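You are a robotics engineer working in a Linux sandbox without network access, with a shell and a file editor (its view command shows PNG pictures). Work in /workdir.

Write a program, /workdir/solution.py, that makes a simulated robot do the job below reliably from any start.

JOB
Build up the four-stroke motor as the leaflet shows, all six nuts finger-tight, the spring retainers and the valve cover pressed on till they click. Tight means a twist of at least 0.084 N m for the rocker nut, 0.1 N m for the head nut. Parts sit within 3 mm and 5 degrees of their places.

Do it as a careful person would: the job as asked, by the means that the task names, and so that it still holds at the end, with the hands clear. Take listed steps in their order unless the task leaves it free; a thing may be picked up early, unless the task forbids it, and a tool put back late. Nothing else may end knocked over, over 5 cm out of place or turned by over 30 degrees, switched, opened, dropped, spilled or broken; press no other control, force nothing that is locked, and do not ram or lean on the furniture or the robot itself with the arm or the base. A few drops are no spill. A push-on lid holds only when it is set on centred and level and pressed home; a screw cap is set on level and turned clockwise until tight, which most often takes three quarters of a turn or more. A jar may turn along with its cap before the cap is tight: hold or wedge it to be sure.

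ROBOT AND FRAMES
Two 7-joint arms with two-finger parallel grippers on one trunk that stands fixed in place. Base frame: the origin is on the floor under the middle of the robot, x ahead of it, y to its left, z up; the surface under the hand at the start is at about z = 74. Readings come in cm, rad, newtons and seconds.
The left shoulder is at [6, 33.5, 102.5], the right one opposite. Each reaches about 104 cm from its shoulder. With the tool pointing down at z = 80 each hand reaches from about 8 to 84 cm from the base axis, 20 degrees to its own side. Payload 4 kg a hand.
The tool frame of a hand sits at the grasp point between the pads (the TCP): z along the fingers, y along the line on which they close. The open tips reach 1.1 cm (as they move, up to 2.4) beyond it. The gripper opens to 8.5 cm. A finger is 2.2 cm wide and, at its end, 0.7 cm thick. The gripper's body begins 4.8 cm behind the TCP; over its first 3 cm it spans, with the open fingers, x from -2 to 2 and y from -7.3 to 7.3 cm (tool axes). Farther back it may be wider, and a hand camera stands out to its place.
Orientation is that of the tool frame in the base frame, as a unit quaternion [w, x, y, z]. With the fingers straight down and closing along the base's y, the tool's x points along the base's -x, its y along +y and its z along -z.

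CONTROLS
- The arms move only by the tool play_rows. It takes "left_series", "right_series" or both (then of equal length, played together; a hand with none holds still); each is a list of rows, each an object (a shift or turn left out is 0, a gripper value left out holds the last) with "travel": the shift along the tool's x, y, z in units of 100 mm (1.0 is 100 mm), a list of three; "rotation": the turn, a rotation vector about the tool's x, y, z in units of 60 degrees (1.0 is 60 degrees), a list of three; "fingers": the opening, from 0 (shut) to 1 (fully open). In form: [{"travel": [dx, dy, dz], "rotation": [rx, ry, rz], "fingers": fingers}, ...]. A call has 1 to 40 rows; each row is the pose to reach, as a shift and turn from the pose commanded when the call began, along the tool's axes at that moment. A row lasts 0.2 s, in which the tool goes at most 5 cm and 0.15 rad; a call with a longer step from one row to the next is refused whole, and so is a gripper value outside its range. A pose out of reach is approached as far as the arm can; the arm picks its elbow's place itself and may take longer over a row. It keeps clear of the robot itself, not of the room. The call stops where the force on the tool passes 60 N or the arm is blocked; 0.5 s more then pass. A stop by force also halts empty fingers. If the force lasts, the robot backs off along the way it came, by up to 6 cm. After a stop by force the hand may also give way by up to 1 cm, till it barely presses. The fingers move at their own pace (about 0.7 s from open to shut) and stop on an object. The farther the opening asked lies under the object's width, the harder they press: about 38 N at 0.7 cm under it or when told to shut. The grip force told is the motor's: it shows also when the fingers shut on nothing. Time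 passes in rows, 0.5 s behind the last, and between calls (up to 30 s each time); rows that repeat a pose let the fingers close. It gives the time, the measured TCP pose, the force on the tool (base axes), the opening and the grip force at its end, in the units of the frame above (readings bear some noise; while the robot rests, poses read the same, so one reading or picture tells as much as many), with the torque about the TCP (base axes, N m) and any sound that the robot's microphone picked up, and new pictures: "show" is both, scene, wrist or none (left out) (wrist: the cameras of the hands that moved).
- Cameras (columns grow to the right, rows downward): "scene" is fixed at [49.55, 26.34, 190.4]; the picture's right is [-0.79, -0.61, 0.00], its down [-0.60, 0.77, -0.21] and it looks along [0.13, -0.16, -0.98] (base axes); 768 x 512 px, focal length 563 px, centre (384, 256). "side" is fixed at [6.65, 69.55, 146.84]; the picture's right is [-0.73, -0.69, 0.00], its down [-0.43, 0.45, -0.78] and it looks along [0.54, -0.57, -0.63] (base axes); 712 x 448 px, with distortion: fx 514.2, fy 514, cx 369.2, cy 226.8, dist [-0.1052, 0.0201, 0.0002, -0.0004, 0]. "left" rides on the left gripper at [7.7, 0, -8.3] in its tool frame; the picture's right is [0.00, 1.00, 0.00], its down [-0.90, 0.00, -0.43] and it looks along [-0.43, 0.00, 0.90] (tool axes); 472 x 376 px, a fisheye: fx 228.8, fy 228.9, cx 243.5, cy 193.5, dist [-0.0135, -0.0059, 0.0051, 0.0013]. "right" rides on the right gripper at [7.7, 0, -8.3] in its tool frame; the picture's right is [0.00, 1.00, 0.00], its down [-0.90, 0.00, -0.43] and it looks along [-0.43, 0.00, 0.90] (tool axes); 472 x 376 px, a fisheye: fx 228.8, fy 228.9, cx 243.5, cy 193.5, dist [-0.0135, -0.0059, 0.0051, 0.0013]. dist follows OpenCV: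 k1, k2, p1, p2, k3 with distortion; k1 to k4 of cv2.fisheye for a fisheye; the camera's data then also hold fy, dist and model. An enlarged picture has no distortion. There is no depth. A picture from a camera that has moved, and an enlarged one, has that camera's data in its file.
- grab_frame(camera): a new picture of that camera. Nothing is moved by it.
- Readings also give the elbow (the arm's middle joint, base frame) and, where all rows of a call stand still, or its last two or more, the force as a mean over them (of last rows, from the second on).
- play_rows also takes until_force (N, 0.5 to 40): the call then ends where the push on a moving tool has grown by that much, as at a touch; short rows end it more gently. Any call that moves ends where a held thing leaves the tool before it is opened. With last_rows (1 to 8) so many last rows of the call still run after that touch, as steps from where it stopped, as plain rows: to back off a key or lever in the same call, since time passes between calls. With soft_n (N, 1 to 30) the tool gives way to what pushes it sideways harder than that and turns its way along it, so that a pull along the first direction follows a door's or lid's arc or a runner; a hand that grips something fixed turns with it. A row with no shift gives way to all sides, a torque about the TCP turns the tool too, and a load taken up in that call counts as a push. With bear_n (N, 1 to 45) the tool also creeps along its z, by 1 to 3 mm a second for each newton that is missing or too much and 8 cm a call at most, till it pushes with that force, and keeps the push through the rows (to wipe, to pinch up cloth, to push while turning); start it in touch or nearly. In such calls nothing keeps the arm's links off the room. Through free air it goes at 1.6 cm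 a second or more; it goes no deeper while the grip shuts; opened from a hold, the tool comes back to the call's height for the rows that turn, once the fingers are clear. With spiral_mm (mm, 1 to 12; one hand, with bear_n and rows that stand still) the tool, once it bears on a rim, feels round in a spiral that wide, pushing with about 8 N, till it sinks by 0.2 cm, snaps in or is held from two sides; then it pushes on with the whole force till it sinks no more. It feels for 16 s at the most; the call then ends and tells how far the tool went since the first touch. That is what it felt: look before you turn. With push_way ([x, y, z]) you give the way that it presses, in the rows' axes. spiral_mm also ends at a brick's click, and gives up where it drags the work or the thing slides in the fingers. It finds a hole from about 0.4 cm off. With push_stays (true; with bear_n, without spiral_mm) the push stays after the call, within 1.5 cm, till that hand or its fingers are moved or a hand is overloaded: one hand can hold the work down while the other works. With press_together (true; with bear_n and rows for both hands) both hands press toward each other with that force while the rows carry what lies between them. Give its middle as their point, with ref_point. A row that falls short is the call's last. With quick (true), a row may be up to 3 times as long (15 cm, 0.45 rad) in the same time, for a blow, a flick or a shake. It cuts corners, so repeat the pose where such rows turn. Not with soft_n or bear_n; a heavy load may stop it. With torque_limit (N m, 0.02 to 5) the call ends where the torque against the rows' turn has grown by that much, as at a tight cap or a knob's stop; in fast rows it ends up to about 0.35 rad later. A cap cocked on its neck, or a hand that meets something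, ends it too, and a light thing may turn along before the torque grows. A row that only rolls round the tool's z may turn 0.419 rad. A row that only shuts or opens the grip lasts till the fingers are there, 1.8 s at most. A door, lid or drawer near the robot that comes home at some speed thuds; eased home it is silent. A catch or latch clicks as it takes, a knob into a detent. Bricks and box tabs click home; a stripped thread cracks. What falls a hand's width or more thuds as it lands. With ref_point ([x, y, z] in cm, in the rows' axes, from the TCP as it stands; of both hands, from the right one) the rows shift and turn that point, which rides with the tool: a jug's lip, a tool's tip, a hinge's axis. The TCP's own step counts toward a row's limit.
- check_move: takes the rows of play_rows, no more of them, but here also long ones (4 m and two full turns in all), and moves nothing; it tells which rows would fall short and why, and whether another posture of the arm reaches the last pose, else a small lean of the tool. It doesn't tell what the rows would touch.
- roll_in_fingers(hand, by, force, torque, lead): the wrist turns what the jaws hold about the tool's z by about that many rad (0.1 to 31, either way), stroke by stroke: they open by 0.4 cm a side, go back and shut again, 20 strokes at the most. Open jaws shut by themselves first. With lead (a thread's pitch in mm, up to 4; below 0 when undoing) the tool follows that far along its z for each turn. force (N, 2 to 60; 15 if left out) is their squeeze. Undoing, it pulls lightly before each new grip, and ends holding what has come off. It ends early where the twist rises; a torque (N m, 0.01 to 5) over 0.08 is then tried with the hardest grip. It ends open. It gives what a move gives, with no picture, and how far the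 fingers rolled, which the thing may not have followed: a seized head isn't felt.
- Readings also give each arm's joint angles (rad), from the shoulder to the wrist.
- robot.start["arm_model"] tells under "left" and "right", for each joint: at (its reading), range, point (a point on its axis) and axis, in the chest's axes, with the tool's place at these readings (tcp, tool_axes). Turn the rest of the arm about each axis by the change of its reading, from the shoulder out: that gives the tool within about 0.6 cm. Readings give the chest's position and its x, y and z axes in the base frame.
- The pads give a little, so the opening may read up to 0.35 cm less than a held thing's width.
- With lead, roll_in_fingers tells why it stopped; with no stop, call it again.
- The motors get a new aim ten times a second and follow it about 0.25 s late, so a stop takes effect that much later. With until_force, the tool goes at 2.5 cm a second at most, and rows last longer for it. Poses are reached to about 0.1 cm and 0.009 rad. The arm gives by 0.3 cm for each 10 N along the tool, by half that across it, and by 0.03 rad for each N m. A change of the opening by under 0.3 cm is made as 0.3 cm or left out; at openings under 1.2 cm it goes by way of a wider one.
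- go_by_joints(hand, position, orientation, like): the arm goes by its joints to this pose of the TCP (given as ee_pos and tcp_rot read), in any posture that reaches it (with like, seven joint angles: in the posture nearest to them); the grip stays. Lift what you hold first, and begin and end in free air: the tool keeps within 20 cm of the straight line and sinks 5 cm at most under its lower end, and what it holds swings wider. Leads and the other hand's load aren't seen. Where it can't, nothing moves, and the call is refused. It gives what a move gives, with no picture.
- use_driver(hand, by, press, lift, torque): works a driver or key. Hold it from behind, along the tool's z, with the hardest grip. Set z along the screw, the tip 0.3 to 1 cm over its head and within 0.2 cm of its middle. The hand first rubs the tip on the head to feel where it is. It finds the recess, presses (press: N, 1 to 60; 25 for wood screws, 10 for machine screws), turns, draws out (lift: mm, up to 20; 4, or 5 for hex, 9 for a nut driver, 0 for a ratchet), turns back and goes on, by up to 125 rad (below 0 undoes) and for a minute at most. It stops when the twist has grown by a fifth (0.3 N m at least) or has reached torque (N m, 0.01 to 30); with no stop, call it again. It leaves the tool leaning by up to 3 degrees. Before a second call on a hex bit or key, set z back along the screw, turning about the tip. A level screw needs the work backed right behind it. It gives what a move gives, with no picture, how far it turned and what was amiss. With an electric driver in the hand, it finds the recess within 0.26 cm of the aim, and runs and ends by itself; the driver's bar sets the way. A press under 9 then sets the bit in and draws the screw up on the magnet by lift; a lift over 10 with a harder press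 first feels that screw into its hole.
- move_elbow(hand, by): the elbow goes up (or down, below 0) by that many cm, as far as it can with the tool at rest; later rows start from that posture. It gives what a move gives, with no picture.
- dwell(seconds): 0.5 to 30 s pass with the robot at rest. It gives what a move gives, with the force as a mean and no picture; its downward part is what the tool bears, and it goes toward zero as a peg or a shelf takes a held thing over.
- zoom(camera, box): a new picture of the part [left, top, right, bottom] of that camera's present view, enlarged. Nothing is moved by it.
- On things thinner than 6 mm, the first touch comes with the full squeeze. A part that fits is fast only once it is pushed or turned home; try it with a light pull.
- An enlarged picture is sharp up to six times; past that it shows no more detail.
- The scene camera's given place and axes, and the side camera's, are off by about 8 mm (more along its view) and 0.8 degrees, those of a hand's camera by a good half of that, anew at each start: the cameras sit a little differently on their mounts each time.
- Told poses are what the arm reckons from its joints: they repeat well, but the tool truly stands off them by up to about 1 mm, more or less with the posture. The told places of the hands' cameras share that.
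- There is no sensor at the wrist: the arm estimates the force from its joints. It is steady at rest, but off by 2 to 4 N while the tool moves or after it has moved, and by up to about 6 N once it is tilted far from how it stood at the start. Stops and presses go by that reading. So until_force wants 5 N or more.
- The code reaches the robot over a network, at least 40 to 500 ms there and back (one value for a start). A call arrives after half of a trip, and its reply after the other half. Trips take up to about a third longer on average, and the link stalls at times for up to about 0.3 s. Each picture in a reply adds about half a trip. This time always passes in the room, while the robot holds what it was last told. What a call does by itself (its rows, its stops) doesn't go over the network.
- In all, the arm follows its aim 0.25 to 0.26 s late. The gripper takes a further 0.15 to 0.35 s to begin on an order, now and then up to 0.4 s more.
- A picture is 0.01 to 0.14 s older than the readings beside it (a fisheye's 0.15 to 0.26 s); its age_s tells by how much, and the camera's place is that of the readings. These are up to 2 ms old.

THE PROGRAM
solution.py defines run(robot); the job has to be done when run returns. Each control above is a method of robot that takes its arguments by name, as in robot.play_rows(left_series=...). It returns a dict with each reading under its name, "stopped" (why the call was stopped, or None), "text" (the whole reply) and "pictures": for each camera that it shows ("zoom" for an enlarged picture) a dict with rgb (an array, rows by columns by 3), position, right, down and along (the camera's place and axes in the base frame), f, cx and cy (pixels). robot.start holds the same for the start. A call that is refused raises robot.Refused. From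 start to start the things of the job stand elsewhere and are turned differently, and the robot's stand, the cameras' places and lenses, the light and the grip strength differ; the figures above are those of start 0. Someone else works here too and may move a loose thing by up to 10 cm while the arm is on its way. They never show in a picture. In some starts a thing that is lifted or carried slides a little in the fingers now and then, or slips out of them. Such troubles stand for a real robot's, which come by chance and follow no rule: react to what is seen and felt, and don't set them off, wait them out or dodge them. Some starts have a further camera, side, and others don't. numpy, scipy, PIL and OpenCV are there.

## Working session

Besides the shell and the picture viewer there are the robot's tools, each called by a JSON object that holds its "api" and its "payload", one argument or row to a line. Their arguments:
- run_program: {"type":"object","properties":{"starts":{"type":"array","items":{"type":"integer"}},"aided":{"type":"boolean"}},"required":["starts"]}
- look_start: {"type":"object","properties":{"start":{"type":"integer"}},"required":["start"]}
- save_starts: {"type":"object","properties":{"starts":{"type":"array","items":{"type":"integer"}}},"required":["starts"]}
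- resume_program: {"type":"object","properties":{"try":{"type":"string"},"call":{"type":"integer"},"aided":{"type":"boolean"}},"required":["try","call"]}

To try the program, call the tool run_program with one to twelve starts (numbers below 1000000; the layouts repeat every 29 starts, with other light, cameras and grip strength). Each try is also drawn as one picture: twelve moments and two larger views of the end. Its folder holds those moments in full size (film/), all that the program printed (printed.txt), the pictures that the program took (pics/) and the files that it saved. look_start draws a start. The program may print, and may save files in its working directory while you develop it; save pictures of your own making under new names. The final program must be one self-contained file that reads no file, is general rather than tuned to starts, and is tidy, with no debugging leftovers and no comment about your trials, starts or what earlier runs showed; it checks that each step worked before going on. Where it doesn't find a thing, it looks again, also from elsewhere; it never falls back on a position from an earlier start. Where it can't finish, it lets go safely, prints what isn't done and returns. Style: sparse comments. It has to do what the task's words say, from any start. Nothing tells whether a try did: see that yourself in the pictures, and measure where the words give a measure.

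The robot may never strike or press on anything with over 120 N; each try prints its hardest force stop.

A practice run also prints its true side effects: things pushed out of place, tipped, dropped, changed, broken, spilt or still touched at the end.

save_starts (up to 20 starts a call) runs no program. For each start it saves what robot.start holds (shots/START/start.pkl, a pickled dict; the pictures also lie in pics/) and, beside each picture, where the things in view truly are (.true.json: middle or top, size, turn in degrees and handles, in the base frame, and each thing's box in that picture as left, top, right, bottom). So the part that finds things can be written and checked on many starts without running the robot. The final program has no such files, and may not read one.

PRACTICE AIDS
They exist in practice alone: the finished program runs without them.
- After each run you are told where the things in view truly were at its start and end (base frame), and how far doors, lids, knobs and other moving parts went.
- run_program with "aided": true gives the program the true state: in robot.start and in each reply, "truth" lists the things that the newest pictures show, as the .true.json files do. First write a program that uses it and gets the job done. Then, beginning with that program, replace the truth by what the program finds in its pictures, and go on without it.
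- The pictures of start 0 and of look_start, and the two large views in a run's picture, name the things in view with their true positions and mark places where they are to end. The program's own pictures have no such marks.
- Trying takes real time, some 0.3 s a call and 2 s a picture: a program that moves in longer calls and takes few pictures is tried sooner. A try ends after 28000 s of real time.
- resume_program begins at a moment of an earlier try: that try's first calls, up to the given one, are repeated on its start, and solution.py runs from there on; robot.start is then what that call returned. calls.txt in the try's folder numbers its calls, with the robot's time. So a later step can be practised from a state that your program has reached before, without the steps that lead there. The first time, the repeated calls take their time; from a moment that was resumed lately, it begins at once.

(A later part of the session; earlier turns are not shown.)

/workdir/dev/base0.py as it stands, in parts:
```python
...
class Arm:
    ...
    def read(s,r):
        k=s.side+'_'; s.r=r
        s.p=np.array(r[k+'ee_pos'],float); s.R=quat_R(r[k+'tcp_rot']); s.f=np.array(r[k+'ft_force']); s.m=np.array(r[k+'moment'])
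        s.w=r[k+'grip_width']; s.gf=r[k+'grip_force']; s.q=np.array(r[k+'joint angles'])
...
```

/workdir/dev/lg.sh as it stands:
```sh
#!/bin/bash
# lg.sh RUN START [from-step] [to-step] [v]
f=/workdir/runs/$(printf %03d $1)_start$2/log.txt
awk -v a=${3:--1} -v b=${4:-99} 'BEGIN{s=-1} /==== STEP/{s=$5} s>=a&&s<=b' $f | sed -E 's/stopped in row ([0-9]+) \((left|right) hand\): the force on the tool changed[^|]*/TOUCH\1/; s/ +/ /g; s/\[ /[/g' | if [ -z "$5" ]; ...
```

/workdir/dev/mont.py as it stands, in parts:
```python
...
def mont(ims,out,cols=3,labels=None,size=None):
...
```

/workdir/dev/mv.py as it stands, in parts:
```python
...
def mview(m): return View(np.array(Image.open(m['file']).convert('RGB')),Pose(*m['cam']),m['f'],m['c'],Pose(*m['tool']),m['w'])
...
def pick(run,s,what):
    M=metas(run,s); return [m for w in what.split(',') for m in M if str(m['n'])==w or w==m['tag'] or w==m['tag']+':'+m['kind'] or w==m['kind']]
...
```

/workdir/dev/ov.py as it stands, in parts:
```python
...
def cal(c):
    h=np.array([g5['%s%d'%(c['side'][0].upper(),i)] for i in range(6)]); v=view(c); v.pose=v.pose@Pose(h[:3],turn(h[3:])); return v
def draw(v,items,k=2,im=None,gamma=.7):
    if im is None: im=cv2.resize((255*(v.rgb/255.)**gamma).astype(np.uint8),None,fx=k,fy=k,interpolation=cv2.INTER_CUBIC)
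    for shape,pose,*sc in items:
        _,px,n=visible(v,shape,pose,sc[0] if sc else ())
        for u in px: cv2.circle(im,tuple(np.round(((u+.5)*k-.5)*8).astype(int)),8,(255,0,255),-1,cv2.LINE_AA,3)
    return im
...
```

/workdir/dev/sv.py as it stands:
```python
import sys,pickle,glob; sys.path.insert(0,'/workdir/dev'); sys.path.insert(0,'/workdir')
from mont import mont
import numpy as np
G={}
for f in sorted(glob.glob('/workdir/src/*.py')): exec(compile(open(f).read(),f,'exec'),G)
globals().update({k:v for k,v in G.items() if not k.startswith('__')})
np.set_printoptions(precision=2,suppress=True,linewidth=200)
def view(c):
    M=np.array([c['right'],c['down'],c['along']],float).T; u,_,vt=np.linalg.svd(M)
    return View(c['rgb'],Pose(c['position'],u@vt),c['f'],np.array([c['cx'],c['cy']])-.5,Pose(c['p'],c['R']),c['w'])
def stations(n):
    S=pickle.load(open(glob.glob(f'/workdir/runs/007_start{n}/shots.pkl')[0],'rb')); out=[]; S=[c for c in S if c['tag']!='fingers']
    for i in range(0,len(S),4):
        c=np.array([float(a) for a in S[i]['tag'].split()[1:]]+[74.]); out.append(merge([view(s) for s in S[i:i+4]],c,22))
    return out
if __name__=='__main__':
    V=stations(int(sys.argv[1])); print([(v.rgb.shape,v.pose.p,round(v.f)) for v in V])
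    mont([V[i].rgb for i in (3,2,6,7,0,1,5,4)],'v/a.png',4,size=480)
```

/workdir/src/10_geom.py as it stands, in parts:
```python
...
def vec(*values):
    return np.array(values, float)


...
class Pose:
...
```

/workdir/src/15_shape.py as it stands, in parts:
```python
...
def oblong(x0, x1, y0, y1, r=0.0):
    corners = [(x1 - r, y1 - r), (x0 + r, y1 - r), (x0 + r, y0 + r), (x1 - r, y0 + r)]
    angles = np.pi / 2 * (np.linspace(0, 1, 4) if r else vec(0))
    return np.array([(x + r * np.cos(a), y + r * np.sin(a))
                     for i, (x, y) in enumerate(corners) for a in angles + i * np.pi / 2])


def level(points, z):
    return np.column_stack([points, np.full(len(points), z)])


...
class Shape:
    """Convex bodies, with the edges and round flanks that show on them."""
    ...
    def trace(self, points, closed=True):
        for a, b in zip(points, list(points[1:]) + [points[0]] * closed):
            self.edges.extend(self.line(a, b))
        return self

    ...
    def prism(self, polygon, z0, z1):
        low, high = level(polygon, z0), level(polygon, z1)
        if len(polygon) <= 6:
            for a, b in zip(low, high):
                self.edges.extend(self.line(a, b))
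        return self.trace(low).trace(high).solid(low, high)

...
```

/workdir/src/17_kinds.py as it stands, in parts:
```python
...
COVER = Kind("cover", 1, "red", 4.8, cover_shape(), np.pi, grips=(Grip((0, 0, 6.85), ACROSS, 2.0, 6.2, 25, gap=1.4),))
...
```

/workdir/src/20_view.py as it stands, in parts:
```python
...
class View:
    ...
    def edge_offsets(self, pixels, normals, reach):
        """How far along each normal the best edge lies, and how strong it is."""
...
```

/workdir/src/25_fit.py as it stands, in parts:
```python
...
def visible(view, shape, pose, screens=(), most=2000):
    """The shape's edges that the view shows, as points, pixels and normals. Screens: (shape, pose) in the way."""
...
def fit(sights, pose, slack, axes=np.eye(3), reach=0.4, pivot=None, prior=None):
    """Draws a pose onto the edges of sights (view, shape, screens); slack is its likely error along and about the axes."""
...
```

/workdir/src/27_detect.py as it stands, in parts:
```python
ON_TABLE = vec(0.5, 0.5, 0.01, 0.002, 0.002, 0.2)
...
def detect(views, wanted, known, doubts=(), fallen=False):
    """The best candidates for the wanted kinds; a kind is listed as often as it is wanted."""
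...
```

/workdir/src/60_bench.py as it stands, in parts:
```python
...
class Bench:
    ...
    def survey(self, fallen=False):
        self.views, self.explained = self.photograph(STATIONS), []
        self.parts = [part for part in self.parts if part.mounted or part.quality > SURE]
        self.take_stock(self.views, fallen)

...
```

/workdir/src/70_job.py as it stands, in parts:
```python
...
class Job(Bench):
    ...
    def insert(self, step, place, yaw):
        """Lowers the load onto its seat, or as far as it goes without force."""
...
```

```bash
cd /workdir; W=250 dev/lg.sh 26 12 15 15 v | grep -v '^ ' | cut -c1-250 ; W=250 dev/lg.sh 26 12 17 17 v | grep -v '^ ' | cut -c1-250
```

```text
[408 690s] ==== STEP 15 rocker nut (-1.9, 0.0) real 253
[408 690s] PLAN rocker nut [68.58 -32.6 74.65] q0.52 right STAGE cost 14.7 grip 1 slant 50 40 roll 2.2 -0.7 0.5s
[409 695s] . l 17 [39.98 45.99 106.05] e [-0.02 -0.01 0.05] F [-1. -0.2 -0.6] M-0.16 w 2.28 0.0 q7 0.4 
[410 697s] . dwell [39.99 45.98 106.04] e [-0.01 -0.02 0.04] 
[411 702s] . r 23 g2.5 [68.01 -27.64 79.02] e [0.05 0.16 0. ] F [-2. 4.2 0.5] M0.15 w 2.56 0.0 q7 -2.0 
[412 704s] . dwell [68.01 -27.65 79.07] e [0.05 0.15 0.05] 
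[413 704s] locate rocker nut q 0.71 d(base) [0.15 -0.09 0. ] d(tool) [0.07 -0.13 0.08] r(tool) [1. -0. -0.9] at [68.84 -33.62 74.65] TRUE rocker nut [0. -0.11 -0.05] y-82.0 t90 [74.0, 75.3]
[414 706s] . r 6 [68.14 -29.33 77.83] e [-0.05 0.01 0.03] F [-2.6 4.8 1.3] M0.12 w 2.56 0.1 q7 -2.0 
[415 708s] . r 7 {'until_force': 8} [68.38 -30.87 76.51] e [-0.04 -0.01 -0.01] F [-4.5 3.5 0.3] M0.36 w 2.56 0.0 q7 -2.0 
[416 710s] . r 1 g1.0 [68.4 -30.88 76.52] e [-0.02 -0.02 0. ] F [-2.3 3.1 -1.1] M0.16 w 1.48 22.7 q7 -2.0 
[417 712s] . r 4 [68.44 -30.83 77.99] e [0.02 0.03 -0.03] F [-2.2 2.3 -1.1] M0.00 w 1.48 22.4 q7 -2.0 
[418 721s] . r 40 [42.06 4.43 80.82] e [-0.13 -0.05 0.04] F [-1.3 -0.3 -0.7] M0.01 w 1.48 23.0 q7 0.7 
[419 722s] . r 3 [42.07 4.36 78.86] e [-0.12 -0.12 0.08] F [-2.3 1.8 0.2] M-0.21 w 1.48 22.5 q7 0.6 
[420 724s] . dwell [42.07 4.36 78.84] e [-0.12 -0.12 0.06] 
[421 724s] gauge rocker nut q 0.77 d(base) [-0.06 0.01 -0.1 ] d(tool) [0.11 -0. 0.04] r(tool) [0.1 2.1 -0. ] at [43.84 3.91 75.97] TRUE rocker nut [0.13 -0.1 -0.01] y165.0 t1 [75.9, 77.9]
[422 726s] . r 2 [42.12 4.55 77.53] e [-0.03 0.06 0.01] F [-3.2 0.7 1.1] M-0.02 w 1.48 22.0 q7 0.5 
[423 728s] . r 6 {'until_force': 6} [42.21 4.58 76.85] e [0.06 0.09 0.13] F [-3.1 0.6 5.8] M-0.09 w 1.48 22.3 q7 0.5 
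[424 729s] . r 1 g2.5 [42.17 4.55 76.73] e [0.02 0.06 0.01] F [-4.5 -0.2 0.5] M0.06 w 2.52 0.0 q7 0.5 
[425 731s] . r 7 [39.67 5.19 79.57] e [-0.03 0.05 -0.05] F [-0.1 0. -0.6] M-0.10 w 2.52 0.1 q7 0.6 
[426 732s] . dwell [39.69 5.18 79.55] e [-0.01 0.04 -0.07] 
[426 732s] PLAN rocker nut [44. 4. 74.94] q0.71 left final cost 0.8 grip 0 slant 2 2 roll 0.1 -2.5 0.3s
[427 740s] . r 32 [40.08 -46.03 105.87] e [0.08 -0.03 -0.13] F [-1.3 1.7 2. ] M0.07 w 2.52 0.0 q7 0.4 
[428 741s] . dwell [40.08 -46.03 105.88] e [0.08 -0.03 -0.12] 
[429 746s] . l 20 g2.4 [43.88 4.08 80.04] e [-0.06 0.02 -0.07] F [0.2 -0.9 0.5] M0.09 w 2.28 0.1 q7 -0.0 
[430 747s] . dwell [43.92 4.08 80.09] e [-0.02 0.02 -0.02] 
[431 749s] . dwell [43.91 4.08 80.09] e [-0.03 0.02 -0.02] 
[432 749s] locate rocker nut q 0.83 d(base) [0.27 0. -0. ] d(tool) [0.19 -0.19 -0.01] r(tool) [-0. -0. -0.3] at [44.27 4. 74. ] TRUE rocker nut [-0.07 -0. -0.04] y165.0 t0 [74.0, 75.9]
[433 751s] . l 4 [44.17 4.09 79.37] e [-0.02 0.01 0.01] F [0.1 -2. 0.8] M0.08 w 2.28 0.0 q7 -0.0 
[434 753s] . l 6 {'until_force': 8} [44.14 4.12 77.59] e [-0. -0.01 -0.02] F [0.3 -0.2 0.7] M0.12 w 2.28 0.1 q7 -0.0 
[435 754s] . l 1 g1.0 [44.16 4.11 77.63] e [0.02 -0.02 0.02] F [0.3 0. 0.7] M0.11 w 1.27 20.1 q7 -0.0 
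[436 756s] . l 4 [44.14 4.11 79.14] e [-0. -0.02 0.03] F [-0.1 0.4 -0.9] M-0.09 w 1.27 20.2 q7 -0.0 
[437 763s] . l 30 [62.06 8.66 95.78] e [-0.05 -0.03 0.05] F [-0.9 0.4 0.2] M-0.01 w 1.27 19.7 q7 -2.3 
[438 764s] . dwell [62.15 8.62 95.74] e [0.04 -0.07 0.01] 
[439 765s] . dwell [62.15 8.62 95.73] e [0.04 -0.07 0. ] 
[440 765s] sight head q 0.72 d(base) [0.04 -0.02 0. ] d(tool) [-0.03 0.03 0. ] r(tool) [0. -0. 0.1] at [62.06 6.92 83.4 ] TRUE cylinder head [-0.06 -0.03 -0.05] y-90.0 t0 [83.4, 90.9]
[441 765s] gauge rocker nut q 0.73 d(base) [0.02 -0.03 0.03] d(tool) [-0.04 0.01 -0.03] r(tool) [0.2 -0.5 -0. ] at [62.1 8.74 92.13] TRUE rocker nut [-0.1 -0.05 0.02] y-30.0 t1 [92.1, 94.0]
[442 768s] . l 5 [62.18 8.63 95.1 ] e [0.05 -0.05 0.05] F [-1.2 -1.7 0.6] M0.04 w 1.27 20.5 q7 -2.3 
[443 770s] . l 5 [62.09 8.67 94.78] e [0. -0.05 0.03] F [-0.4 -0.1 1.4] M0.01 w 1.27 19.9 q7 -2.3 
[444 772s] . l 5 {'until_force': 6} [62.11 8.73 94.28] e [0.02 0.01 0.13] F [-1.2 -0.4 3. ] M-0.04 w 1.27 20.3 q7 -2.3 
[445 773s] . l 2 [62.11 8.73 94.28] e [0.02 0.01 0.21] F [-1.4 -0.2 4.6] M-0.04 w 1.27 19.8 q7 -2.3 
[446 783s] . l 39 {'torque_limit': 0.2} [62.19 8.89 94.17] e [-0.01 0.02 0.18] F [-1.1 -0.2 1.7] M-0.05 w 1.27 20.4 q7 2.1 
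[447 785s] . l 5 {'until_force': 6} [62.18 8.9 94.17] e [-0.02 0.03 -0.32] F [-0.2 -0.6 -2.4] M-0.06 w 1.27 20.4 q7 2.1 TOUCH5
[448 787s] . l 3 {'until_force': 6} [62.17 8.9 94.2 ] e [-0.03 0.03 -0.29] F [-0.6 -1.2 -6.7] M-0.08 w 1.27 20.0 q7 2.1 
[449 789s] . l 1 g2.0 [62.23 8.94 94.18] e [0.03 0.07 -0.31] F [0.1 -0.3 0.3] M-0.03 w 2.04 0.1 q7 2.1 
[450 794s] . l 13 [62.02 8.79 94.19] e [-0.04 -0.07 -0.05] F [0.4 -0.6 -0.3] M0.01 w 2.04 0.0 q7 -1.4 
[451 796s] . l 1 g1.1 [62.05 8.81 94.31] e [-0.01 -0.05 0.07] F [-0.6 -0.4 2. ] M-0.02 w 1.27 18.7 q7 -1.4 
[452 801s] . l 13 {'torque_limit': 0.15} [62.02 8.83 94.19] e [-0.04 -0.03 0.02] F [-1. 1. 0.1] M0.04 w 1.27 18.2 q7 2.0 stopped in row 13 (left hand): the torque grew by the amount asked; RESYNC
[453 802s] . l 1 g2.0 [62.1 8.78 94.18] e [0.08 -0.05 -0.01] F [-0.4 -1.3 -0.6] M0.00 w 2.04 0.0 q7 2.0 
[454 807s] . l 13 [62.08 8.87 94.2 ] e [0.02 0.01 0.02] F [-1. -0.3 0.6] M-0.08 w 2.04 0.1 q7 -1.5 
[455 808s] . l 1 g1.1 [62.05 8.88 94.22] e [-0.01 0.02 0.04] F [-3.4 1. 0.9] M-0.09 w 1.27 18.5 q7 -1.5 
[456 815s] . l 13 {'torque_limit': 0.15} [62.05 8.86 94.13] e [-0.01 0. 0.02] F [-1.4 -0.1 0.4] M0.05 w 1.32 18.0 q7 2.0 stopped in row 13 (left hand): the torque grew by the amount asked; RESYNC
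[457 816s] . l 1 g2.0 [62.06 8.86 94.13] e [0.01 0. 0. ] F [-0.6 -0.3 0.3] M0.06 w 2.04 0.1 q7 2.0 
[458 821s] . l 13 [62.01 8.81 94.13] e [-0.04 -0.05 0.02] F [-0.6 -0.4 0.2] M-0.05 w 2.04 0.0 q7 -1.4 
[459 823s] . l 1 g1.1 [62.05 8.83 94.12] e [-0. -0.03 0.01] F [-0.4 0.1 0.7] M-0.05 w 1.27 17.8 q7 -1.4 
[460 828s] . l 13 {'torque_limit': 0.15} [62.05 8.87 94.03] e [-0. 0.01 -0.01] F [-0.5 -1.1 0. ] M-0.25 w 1.32 18.0 q7 2.2 
[461 830s] . l 1 g2.0 [62.05 8.87 94.04] e [-0. 0.01 -0. ] F [0. -1.1 0.1] M-0.25 w 2.04 0.0 q7 2.2 
[462 836s] . l 16 [62.05 8.88 94.04] e [-0. 0.02 -0. ] F [-0.7 -0.4 -0.5] M-0.02 w 2.04 0.0 q7 -2.2 
[463 837s] . l 1 g1.1 [62.04 8.85 94.04] e [-0.01 -0.01 -0. ] F [-0.9 -0.4 -0.5] M-0.02 w 1.27 18.0 q7 -2.2 
[464 844s] . l 15 {'torque_limit': 0.15} [62.07 8.84 93.93] e [0.02 -0.02 -0.03] F [0.2 -0.7 1.8] M-0.04 w 1.32 18.1 q7 2.2 
[465 846s] . l 1 g2.0 [62.07 8.84 93.94] e [0.02 -0.02 -0.02] F [-0.3 0.2 1.5] M0.02 w 2.04 0.0 q7 2.2 
[466 851s] . l 16 [61.98 8.78 93.97] e [-0.06 -0.07 0.01] F [0.1 -1.7 0.5] M-0.12 w 2.04 0.0 q7 -2.2 
[467 853s] . l 1 g1.1 [62.02 8.83 93.96] e [-0.02 -0.02 0. ] F [0.2 -2.5 1.1] M-0.10 w 1.27 19.0 q7 -2.2 
[468 856s] . l 15 {'torque_limit': 0.15} [62.01 8.82 93.92] e [-0.03 -0.03 0.05] F [-0.6 -0.3 -0.7] M0.07 w 1.27 18.4 q7 -0.9 stopped in row 6 (left hand): the torque grew by the amount asked; RESYNC
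[469 858s] . l 1 g2.0 [62.01 8.82 93.93] e [0. 0. 0.01] F [-0.1 -0.5 -0.9] M0.07 w 2.04 0.1 q7 -0.9 
[470 860s] . l 5 [62.08 8.8 93.92] e [0.05 -0.04 -0.01] F [-1.8 -0.3 0. ] M-0.03 w 2.04 0.0 q7 -1.6 
[471 861s] . l 1 g1.1 [62.05 8.82 93.9 ] e [0.02 -0.02 -0.03] F [-1.6 -0.4 0. ] M-0.03 w 1.32 17.9 q7 -1.6 
[472 865s] . l 13 {'torque_limit': 0.15} [62.01 8.87 93.86] e [-0.02 0.03 0. ] F [-0.8 -1.2 0.6] M0.05 w 1.32 18.0 q7 0.1 stopped in row 7 (left hand): the torque grew by the amount asked; RESYNC
[473 867s] . l 1 g2.0 [62.01 8.87 93.86] e [0. 0. 0.] F [-1. -0.9 0.4] M0.06 w 2.04 0.0 q7 0.1 
[474 869s] . l 8 [62.03 8.8 93.83] e [-0.01 -0.04 -0.06] F [-1.1 -0.7 1.3] M0.09 w 2.04 0.1 q7 -1.5 
[475 871s] . l 1 g1.1 [62.05 8.82 93.92] e [0.01 -0.02 0.03] F [-1.1 -0.4 1.6] M0.07 w 1.27 18.2 q7 -1.5 
[476 876s] . l 13 {'torque_limit': 0.15} [62.04 8.85 93.81] e [-0. 0.01 -0.01] F [-1.3 -2.4 -0.1] M0.01 w 1.27 18.2 q7 2.2 
[477 877s] . l 1 g2.0 [62.05 8.85 93.82] e [0.01 0.01 0. ] F [-0.4 -2.2 0. ] M0.00 w 2.04 0.1 q7 2.2 
[478 883s] . l 16 [62.06 8.81 93.83] e [0.01 -0.03 0.01] F [-0.7 -0.7 0.7] M0.05 w 2.04 0.0 q7 -2.2 
[479 884s] . l 1 g1.1 [62.06 8.82 93.83] e [0.01 -0.02 0.01] F [-0.8 -0.7 0.8] M0.06 w 1.27 18.3 q7 -2.2 
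[480 890s] . l 15 {'torque_limit': 0.15} [62.02 8.83 93.71] e [-0.03 -0.01 -0.03] F [-1.1 -1.3 0.5] M0.01 w 1.32 18.5 q7 2.2 
[481 891s] . l 1 g2.0 [62.02 8.83 93.72] e [-0.03 -0.01 -0.02] F [-1. -1.4 0.6] M0.01 w 2.04 0.0 q7 2.2 
[482 897s] . l 16 [62.04 8.81 93.74] e [-0.01 -0.03 0. ] F [-1.3 -0.2 0.5] M-0.08 w 2.04 0.0 q7 -2.2 
[483 899s] . l 1 g1.1 [62.03 8.83 93.75] e [-0.02 -0.01 0.01] F [-1.3 -0.1 0.6] M-0.08 w 1.27 17.7 q7 -2.2 
[484 901s] . l 15 {'torque_limit': 0.15} [62.04 8.87 93.7 ] e [-0.01 0.03 0.05] F [-1.3 -0.7 0.9] M-0.04 w 1.32 18.4 q7 -1.1 stopped in row 6 (left hand): the torque grew by the amount asked; RESYNC
[485 903s] . l 1 g2.0 [62.04 8.87 93.7 ] e [0. 0. 0.] F [-1.2 -1.2 0.9] M-0.07 w 2.04 0.1 q7 -1.1 
[486 905s] . l 5 [62.03 8.83 93.75] e [-0.01 0. 0.04] F [-0.7 -1.5 1.4] M-0.06 w 2.04 0.1 q7 -0.3 
[487 916s] . l 0 {'hand': 'left', 'by': 4.0, 'lead': 1.0, 'torque': 0.15} [62.08 8.86 93.74] e F [0.2 -1.8 0.6] M-0.09 w 2.11 0.0 q7 -0.2 fingers rolled: 0.035 | strokes: 2 | stopped: the twist at the wrist rose to the torque asked for
[488 918s] . l 5 [62.15 8.83 96.71] e [0.07 -0.03 -0.03] F [-2.6 -0.1 -0.6] M-0.27 w 2.11 0.1 q7 -0.2 
[489 919s] . dwell [62.15 8.84 96.69] e [0.07 -0.02 -0.05] 
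[490 919s] check rocker nut q 0.78 d(base) [-0.02 0.08 0.09] d(tool) [-0.05 -0.06 -0.09] r(tool) [-0.1 0.1 -31.6] at [62.06 8.89 90.14] TRUE rocker nut [-0.06 0.01 -0.08] y-59.0 t0 [90.1, 92.0]
[587 1156s] ==== STEP 17 cover (0, 0) real 1202
[587 1156s] PLAN cover [66.84 43.43 77.57] q0.69 left final cost 0.8 grip 0 slant 4 4 roll 0.0 -0.5 0.1s
[588 1161s] . l 20 g8.5 [62.34 7.02 101.91] e [-0.05 0.06 0.01] F [0.1 -0.2 0.9] M0.11 w 8.53 0.0 q7 -0.2 
[589 1163s] . dwell [62.33 7.02 101.91] e [-0.06 0.06 0.01] 
[590 1163s] sight head q 0.77 d(base) [-0.15 0.04 -0. ] d(tool) [-0.15 -0.04 -0.01] r(tool) [0. -0. -0.6] at [62.02 7.01 83.4 ] TRUE cylinder head [-0.02 0.01 -0.05] y-89.0 t0 [83.4, 90.9]
[591 1168s] . l 17 g3.4 [66.85 43.51 85.2 ] e [-0.03 0.07 -0. ] F [-1.4 -0.8 -0.7] M0.02 w 3.44 0.1 q7 0.4 
[592 1169s] . dwell [66.86 43.5 85.23] e [-0.02 0.06 0.03] 
[593 1169s] locate cover q 0.49 d(base) [0.01 0.15 0. ] d(tool) [0.03 -0.15 0. ] r(tool) [-0.2 -0. 2.4] at [66.85 43.58 74. ] TRUE push rod [-2.35 -34.78 6.62] y-104.0 t1 [78.7, 89.8]
[594 1171s] . l 4 [66.87 43.65 84.46] e [-0.08 0.06 0.01] F [0.4 -0.6 1.2] M-0.02 w 3.44 0.0 q7 0.4 
[595 1173s] . l 6 {'until_force': 8} [66.93 43.61 82.7 ] e [-0.14 0.01 -0. ] F [-0.1 -0.9 -0.3] M0.02 w 3.44 0.1 q7 0.4 
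[596 1174s] . l 1 g1.2 [67. 43.64 82.73] e [-0.07 0.04 0.03] F [-1.3 -1.6 0.2] M-0.03 w 2.39 37.6 q7 0.4 
[597 1176s] . l 1 g3.4 [67. 43.65 82.74] e [-0.07 0.05 0.04] F [-1.2 -1.1 -0.2] M-0.02 w 3.44 0.1 q7 0.4 
[598 1177s] . l 2 [66.81 43.6 85.3 ] e [-0.08 0.01 0.1 ] F [0.7 -0.8 0.8] M0.06 w 3.44 0.1 q7 0.4 
[598 1177s] Traceback (most recent call last):
```

```bash
cd /workdir
python dev/mv.py 26 12 '593,490,586,590' 4 470; tail -3 runs/026_start12/calls.txt
```

```text
596 1174.5 s play_rows
597 1175.8 s play_rows
598 1177.0 s play_rows
```

View /workdir/v/a.png

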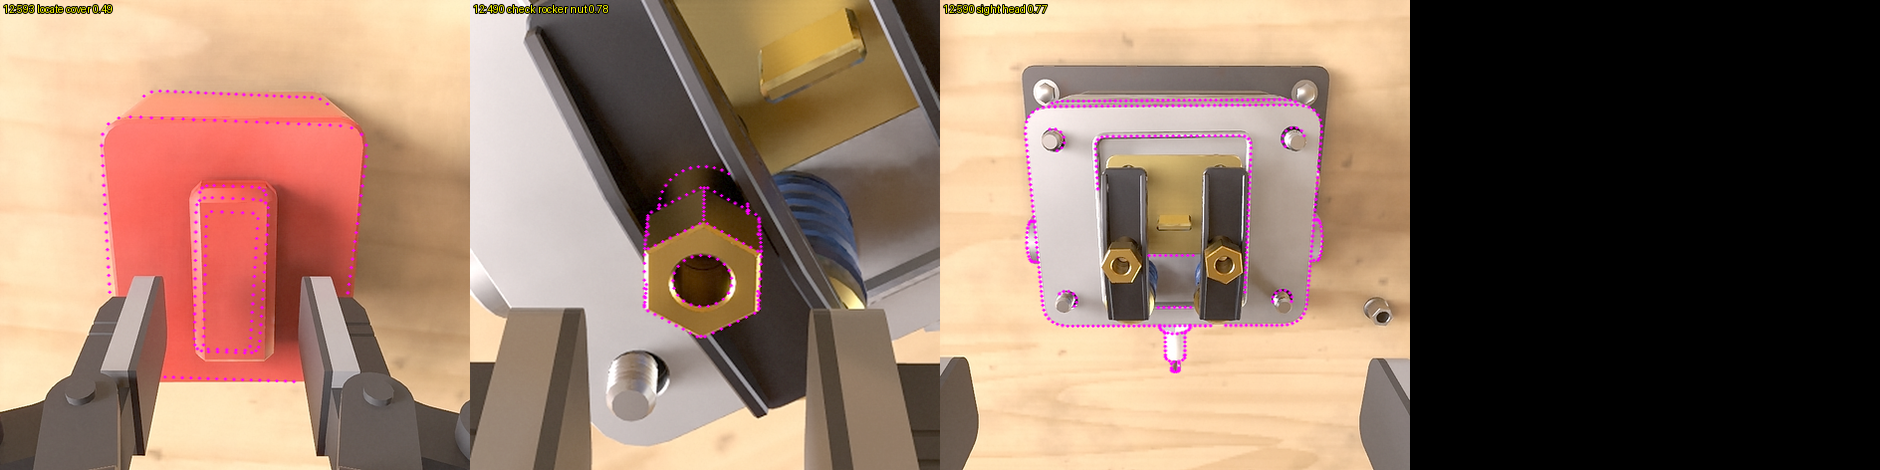

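```bash
cd /workdir; cat dev/ov.py | head -60; python - <<E
import sys; sys.path.insert(0,'dev')
from mv import *
S=pickle.load(open('runs/006_start0/shots.pkl','rb')); print(type(S),len(S),type(S[18]), S[18].keys() if isinstance(S[18],dict) else '')
m=pick(26,12,'593')[0]; v=mview(m)
ims=[cv2.resize(np.uint8(255*(v.rgb[...,[1,1,1]]/255.)**.8),None,fx=2,fy=2,interpolation=cv2.INTER_CUBIC)]
for i in (18,19,20,21):
    r=S[i]['rgb']; ims.append(r)
mont(ims,'v/a.png',3,['']*5,640)
E
```

```text
import sys; sys.path.insert(0,'/workdir/dev')
from sv import *
g5=pickle.load(open('/workdir/v/g5.pkl','rb'))
def cal(c):
    h=np.array([g5['%s%d'%(c['side'][0].upper(),i)] for i in range(6)]); v=view(c); v.pose=v.pose@Pose(h[:3],turn(h[3:])); return v
def draw(v,items,k=2,im=None,gamma=.7):
    if im is None: im=cv2.resize((255*(v.rgb/255.)**gamma).astype(np.uint8),None,fx=k,fy=k,interpolation=cv2.INTER_CUBIC)
    for shape,pose,*sc in items:
        _,px,n=visible(v,shape,pose,sc[0] if sc else ())
        for u in px: cv2.circle(im,tuple(np.round(((u+.5)*k-.5)*8).astype(int)),8,(255,0,255),-1,cv2.LINE_AA,3)
    return im
def fs(v): return [(finger_shape(round(v.width,1)),v.tool)]
def unpack(d): return View(d['rgb'],Pose(*d['cam']),d['f'],d['c'],Pose(*d['tool']),d['w'])
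def survey(n):
    if n>=12: return [unpack(d) for d in pickle.load(open(f'/workdir/runs/021_start{n}/survey.pkl','rb'))]
    S=pickle.load(open(f'/workdir/runs/007_start{n}/shots.pkl','rb')); F=[view(c) for c in S if c['tag']=='fingers']
    E={'left':mount_error(F[:3])[1],'right':mount_error(F[3:])[1]}; S=[c for c in S if c['tag']!='fingers']; out=[]
    for i in range(0,len(S),4):
        T=[view(s) for s in S[i:i+4]]
        for t in T: t.pose=t.pose@E[S[i]['side']]
        out.append(merge(T,np.array([float(a) for a in S[i]['tag'].split()[1:]]+[74.]),21))
    return out
<class 'list'> 60 <class 'dict'> dict_keys(['position', 'right', 'down', 'along', 'f', 'cx', 'cy', 'age_s', 'rgb', 'tag', 'p', 'R', 'q', 'side', 'w', 'box', 'truth'])
```

View /workdir/v/a.png

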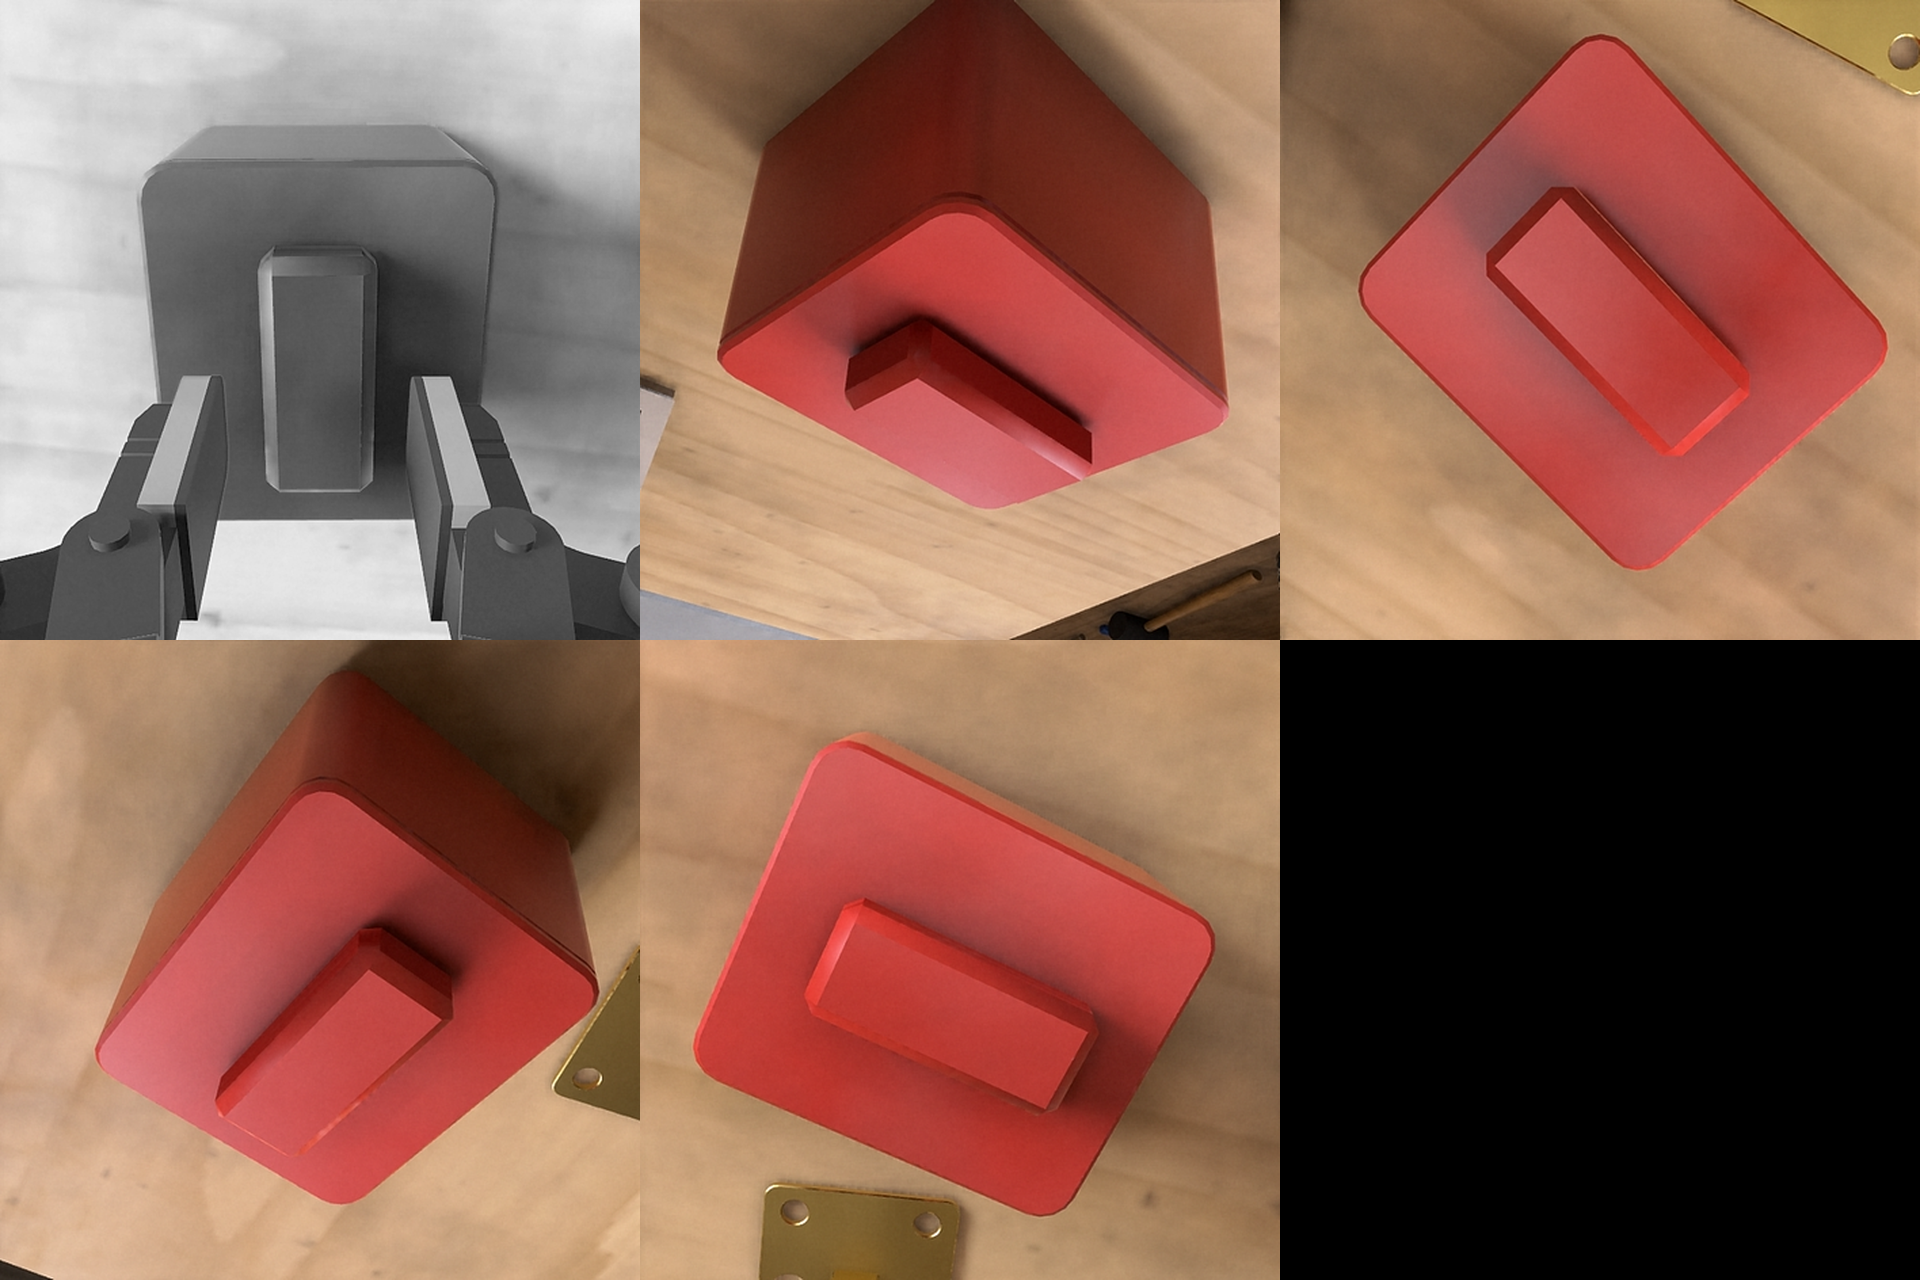

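```bash
cd /workdir; cat > /tmp/c.py <<'E'
import sys; sys.path.insert(0,'dev')
from mv import *
S=pickle.load(open('runs/006_start0/shots.pkl','rb'))
V=[cal(S[i]) for i in (18,19,20,21)]; m=pick(26,12,'593')[0]; v5=mview(m)
P0=[p for p in detect(survey(0),[COVER],[])][0].pose; P5=Pose(*m['before'])
def mk(a,b,r,h,c,hx,hy,ht,hc):
    s=Shape(0.2).prism(oblong(-a,a,-b,b,r),0,h-c).trace(level(oblong(-a+c,a-c,-b+c,b-c,r-c),h))
    o=[(hx,hy-hc),(hx-hc,hy),(hc-hx,hy),(-hx,hy-hc),(-hx,hc-hy),(hc-hx,-hy),(hx-hc,-hy),(hx,hc-hy)]
    return s.prism(np.array(o),h,ht-hc).trace(level(oblong(-hx+hc,hx-hc,-hy+hc,hy-hc),ht))
def ev(x,show=False):
    s=mk(*x); P=fit([(v,s,()) for v in V],P0,ON_TABLE,reach=.2); Ps=[fit([(v,s,())],P,vec(.05,.05,.02,.001,.001,.003),reach=.1) for v in V]+[fit([(v5,s,[v5.hand])],P5,ON_TABLE,reach=.2)]
    e=[]
    for v,p in zip(V+[v5],Ps):
        pt,px,n=visible(v,s,p,[v.hand] if v is v5 else ()); f,st=v.edge_offsets(px,n,5); e.append(np.mean(np.minimum(st,4)/4*np.exp(-(f/2)**2)))
    if show: mont([draw(v,[(s,p)]) for v,p in zip(V+[v5],Ps)],'v/a.png',3,['']*5,640); print(Ps[-1].p,np.degrees(Ps[-1].yaw))
    return np.mean(e)
x=np.array([3.8,4.4,.8,6.05,.12,1.2,2.5,7.5,.3]); b=ev(x)
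for d in (.15,.08,.04,.02):
  for it in range(2):
    for i in range(9):
        for s in (-1,1):
            y=x.copy(); y[i]+=s*d
            if y[4]<.02: continue
            e=ev(y)
            if e>b: x,b=y,e
  print(x.round(2),b)
ev(x,True)
E
python /tmp/c.py
```

```text
[3.95 4.55 0.95 6.05 0.12 1.2  2.5  7.65 0.3 ] 0.6026171436374473
[3.95 4.55 0.87 6.05 0.12 1.2  2.66 7.65 0.3 ] 0.6087002032303928
[3.95 4.55 0.87 6.09 0.12 1.2  2.74 7.57 0.3 ] 0.6387031454839708
[3.93 4.55 0.87 6.11 0.12 1.2  2.74 7.57 0.3 ] 0.6486307826865597
[66.82 43.44 74.  ] 96.9890512618347
```

View /workdir/v/a.png

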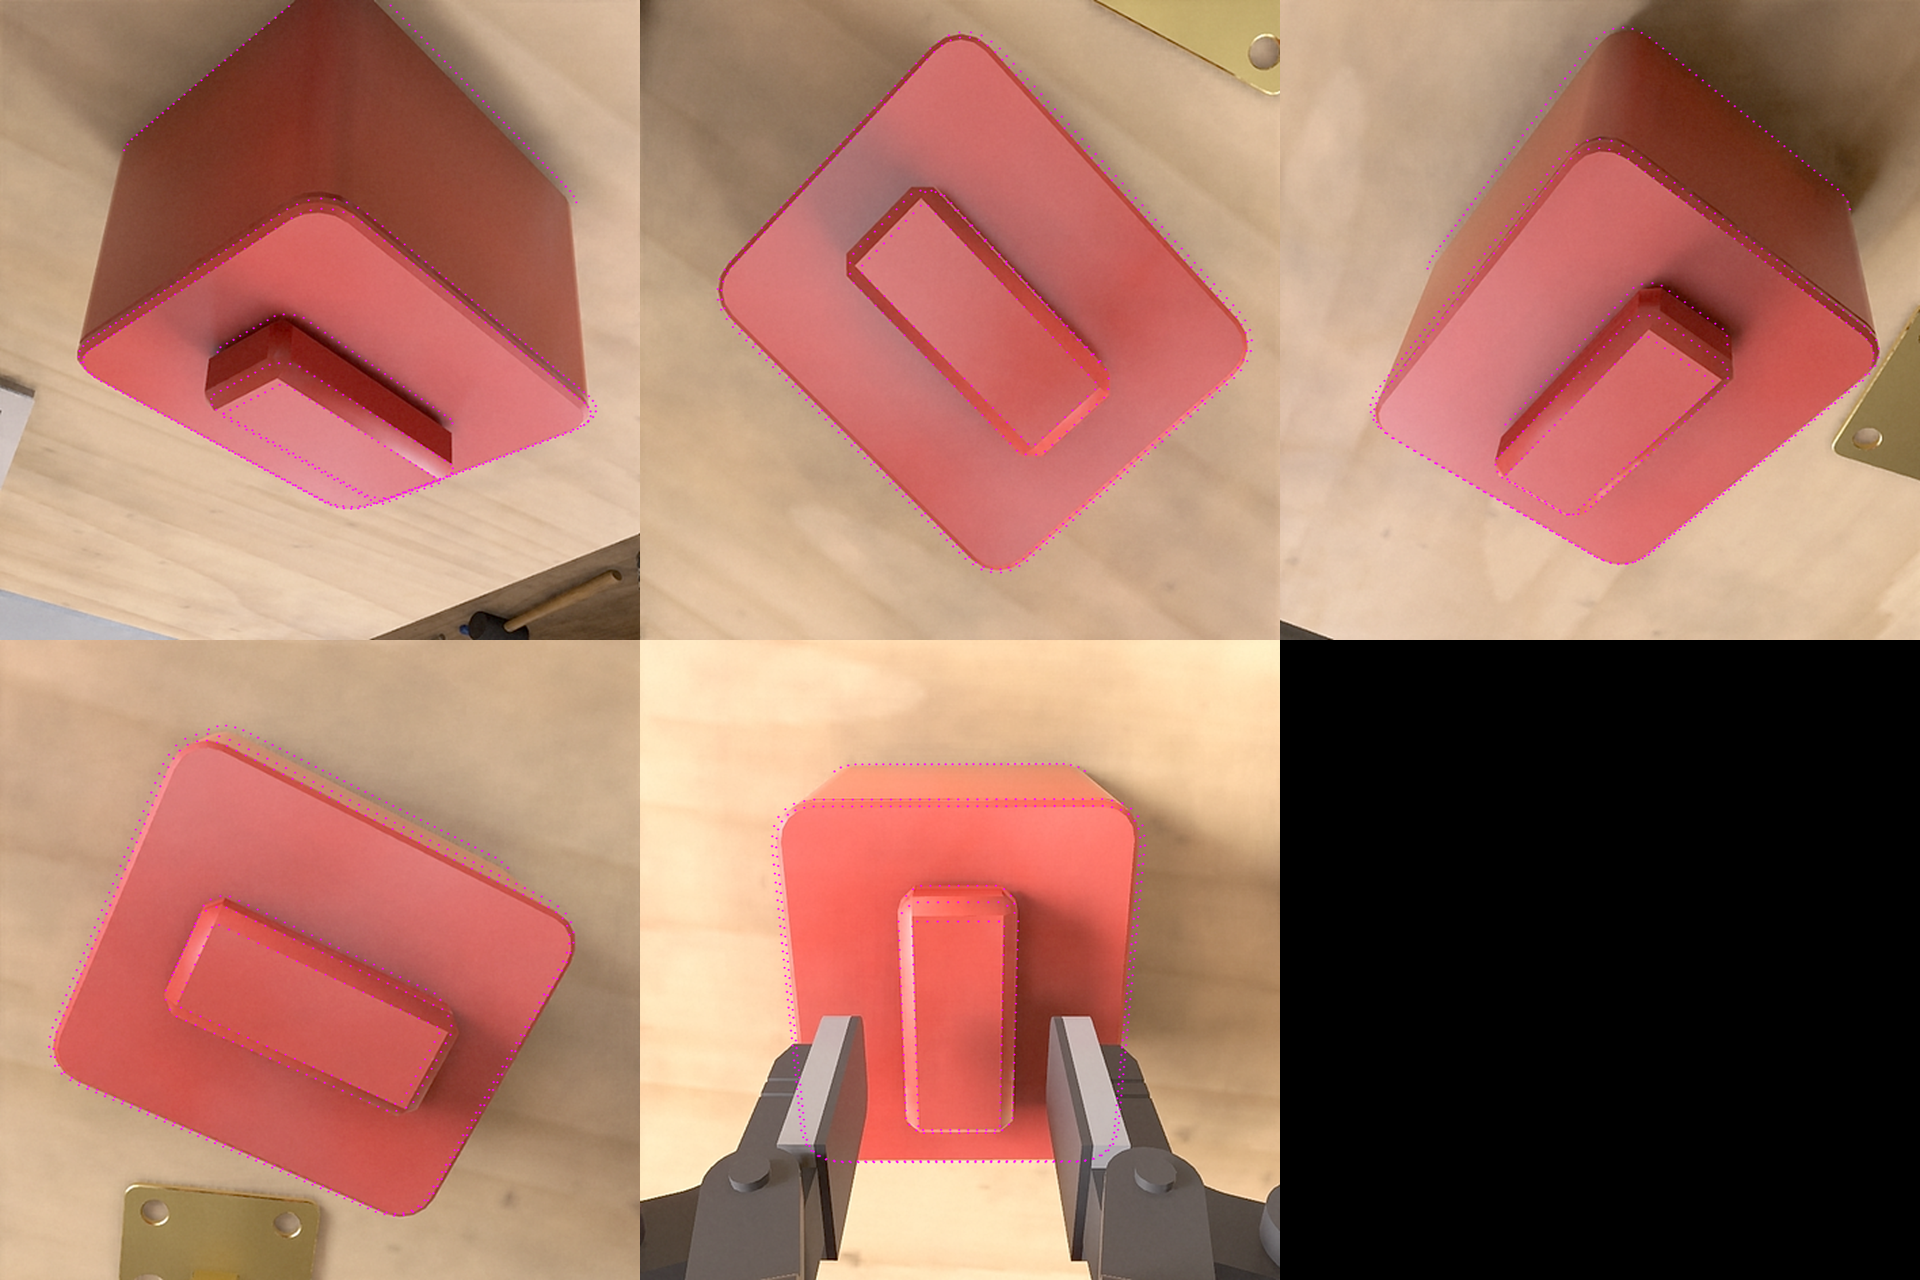

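```bash
cd /workdir; python - <<'E'
s=open('/tmp/c.py').read()
i=s.index("x=np.array([3.8")
s=s[:i]+'''
for x in ([3.8,4.5,.8,6.1,.1,1.2,2.7,7.7,.3],[3.8,4.5,.8,6.2,.1,1.2,2.7,7.8,.3],[3.8,4.5,.8,6.3,.1,1.2,2.6,7.9,.3]):
  x=np.array(x); b=ev(x)
  for d in (.06,.03):
    for it in range(2):
      for i in [np.eye(9)[k] for k in range(9)]+[np.eye(9)[3]+np.eye(9)[7]]:
        for s in (-1,1):
            y=x+s*d*i
            if y[4]<.02: continue
            e=ev(y)
            if e>b: x,b=y,e
  print(x.round(2),b)
'''
exec(s)
E
```

```text
[3.8  4.5  0.74 6.16 0.04 1.2  2.79 7.55 0.3 ] 0.7361748680499149
[3.8  4.5  0.74 6.2  0.1  1.2  2.79 7.65 0.3 ] 0.730735880364423
[3.8  4.5  0.8  6.24 0.1  1.17 2.51 7.87 0.3 ] 0.6753991543300485
```

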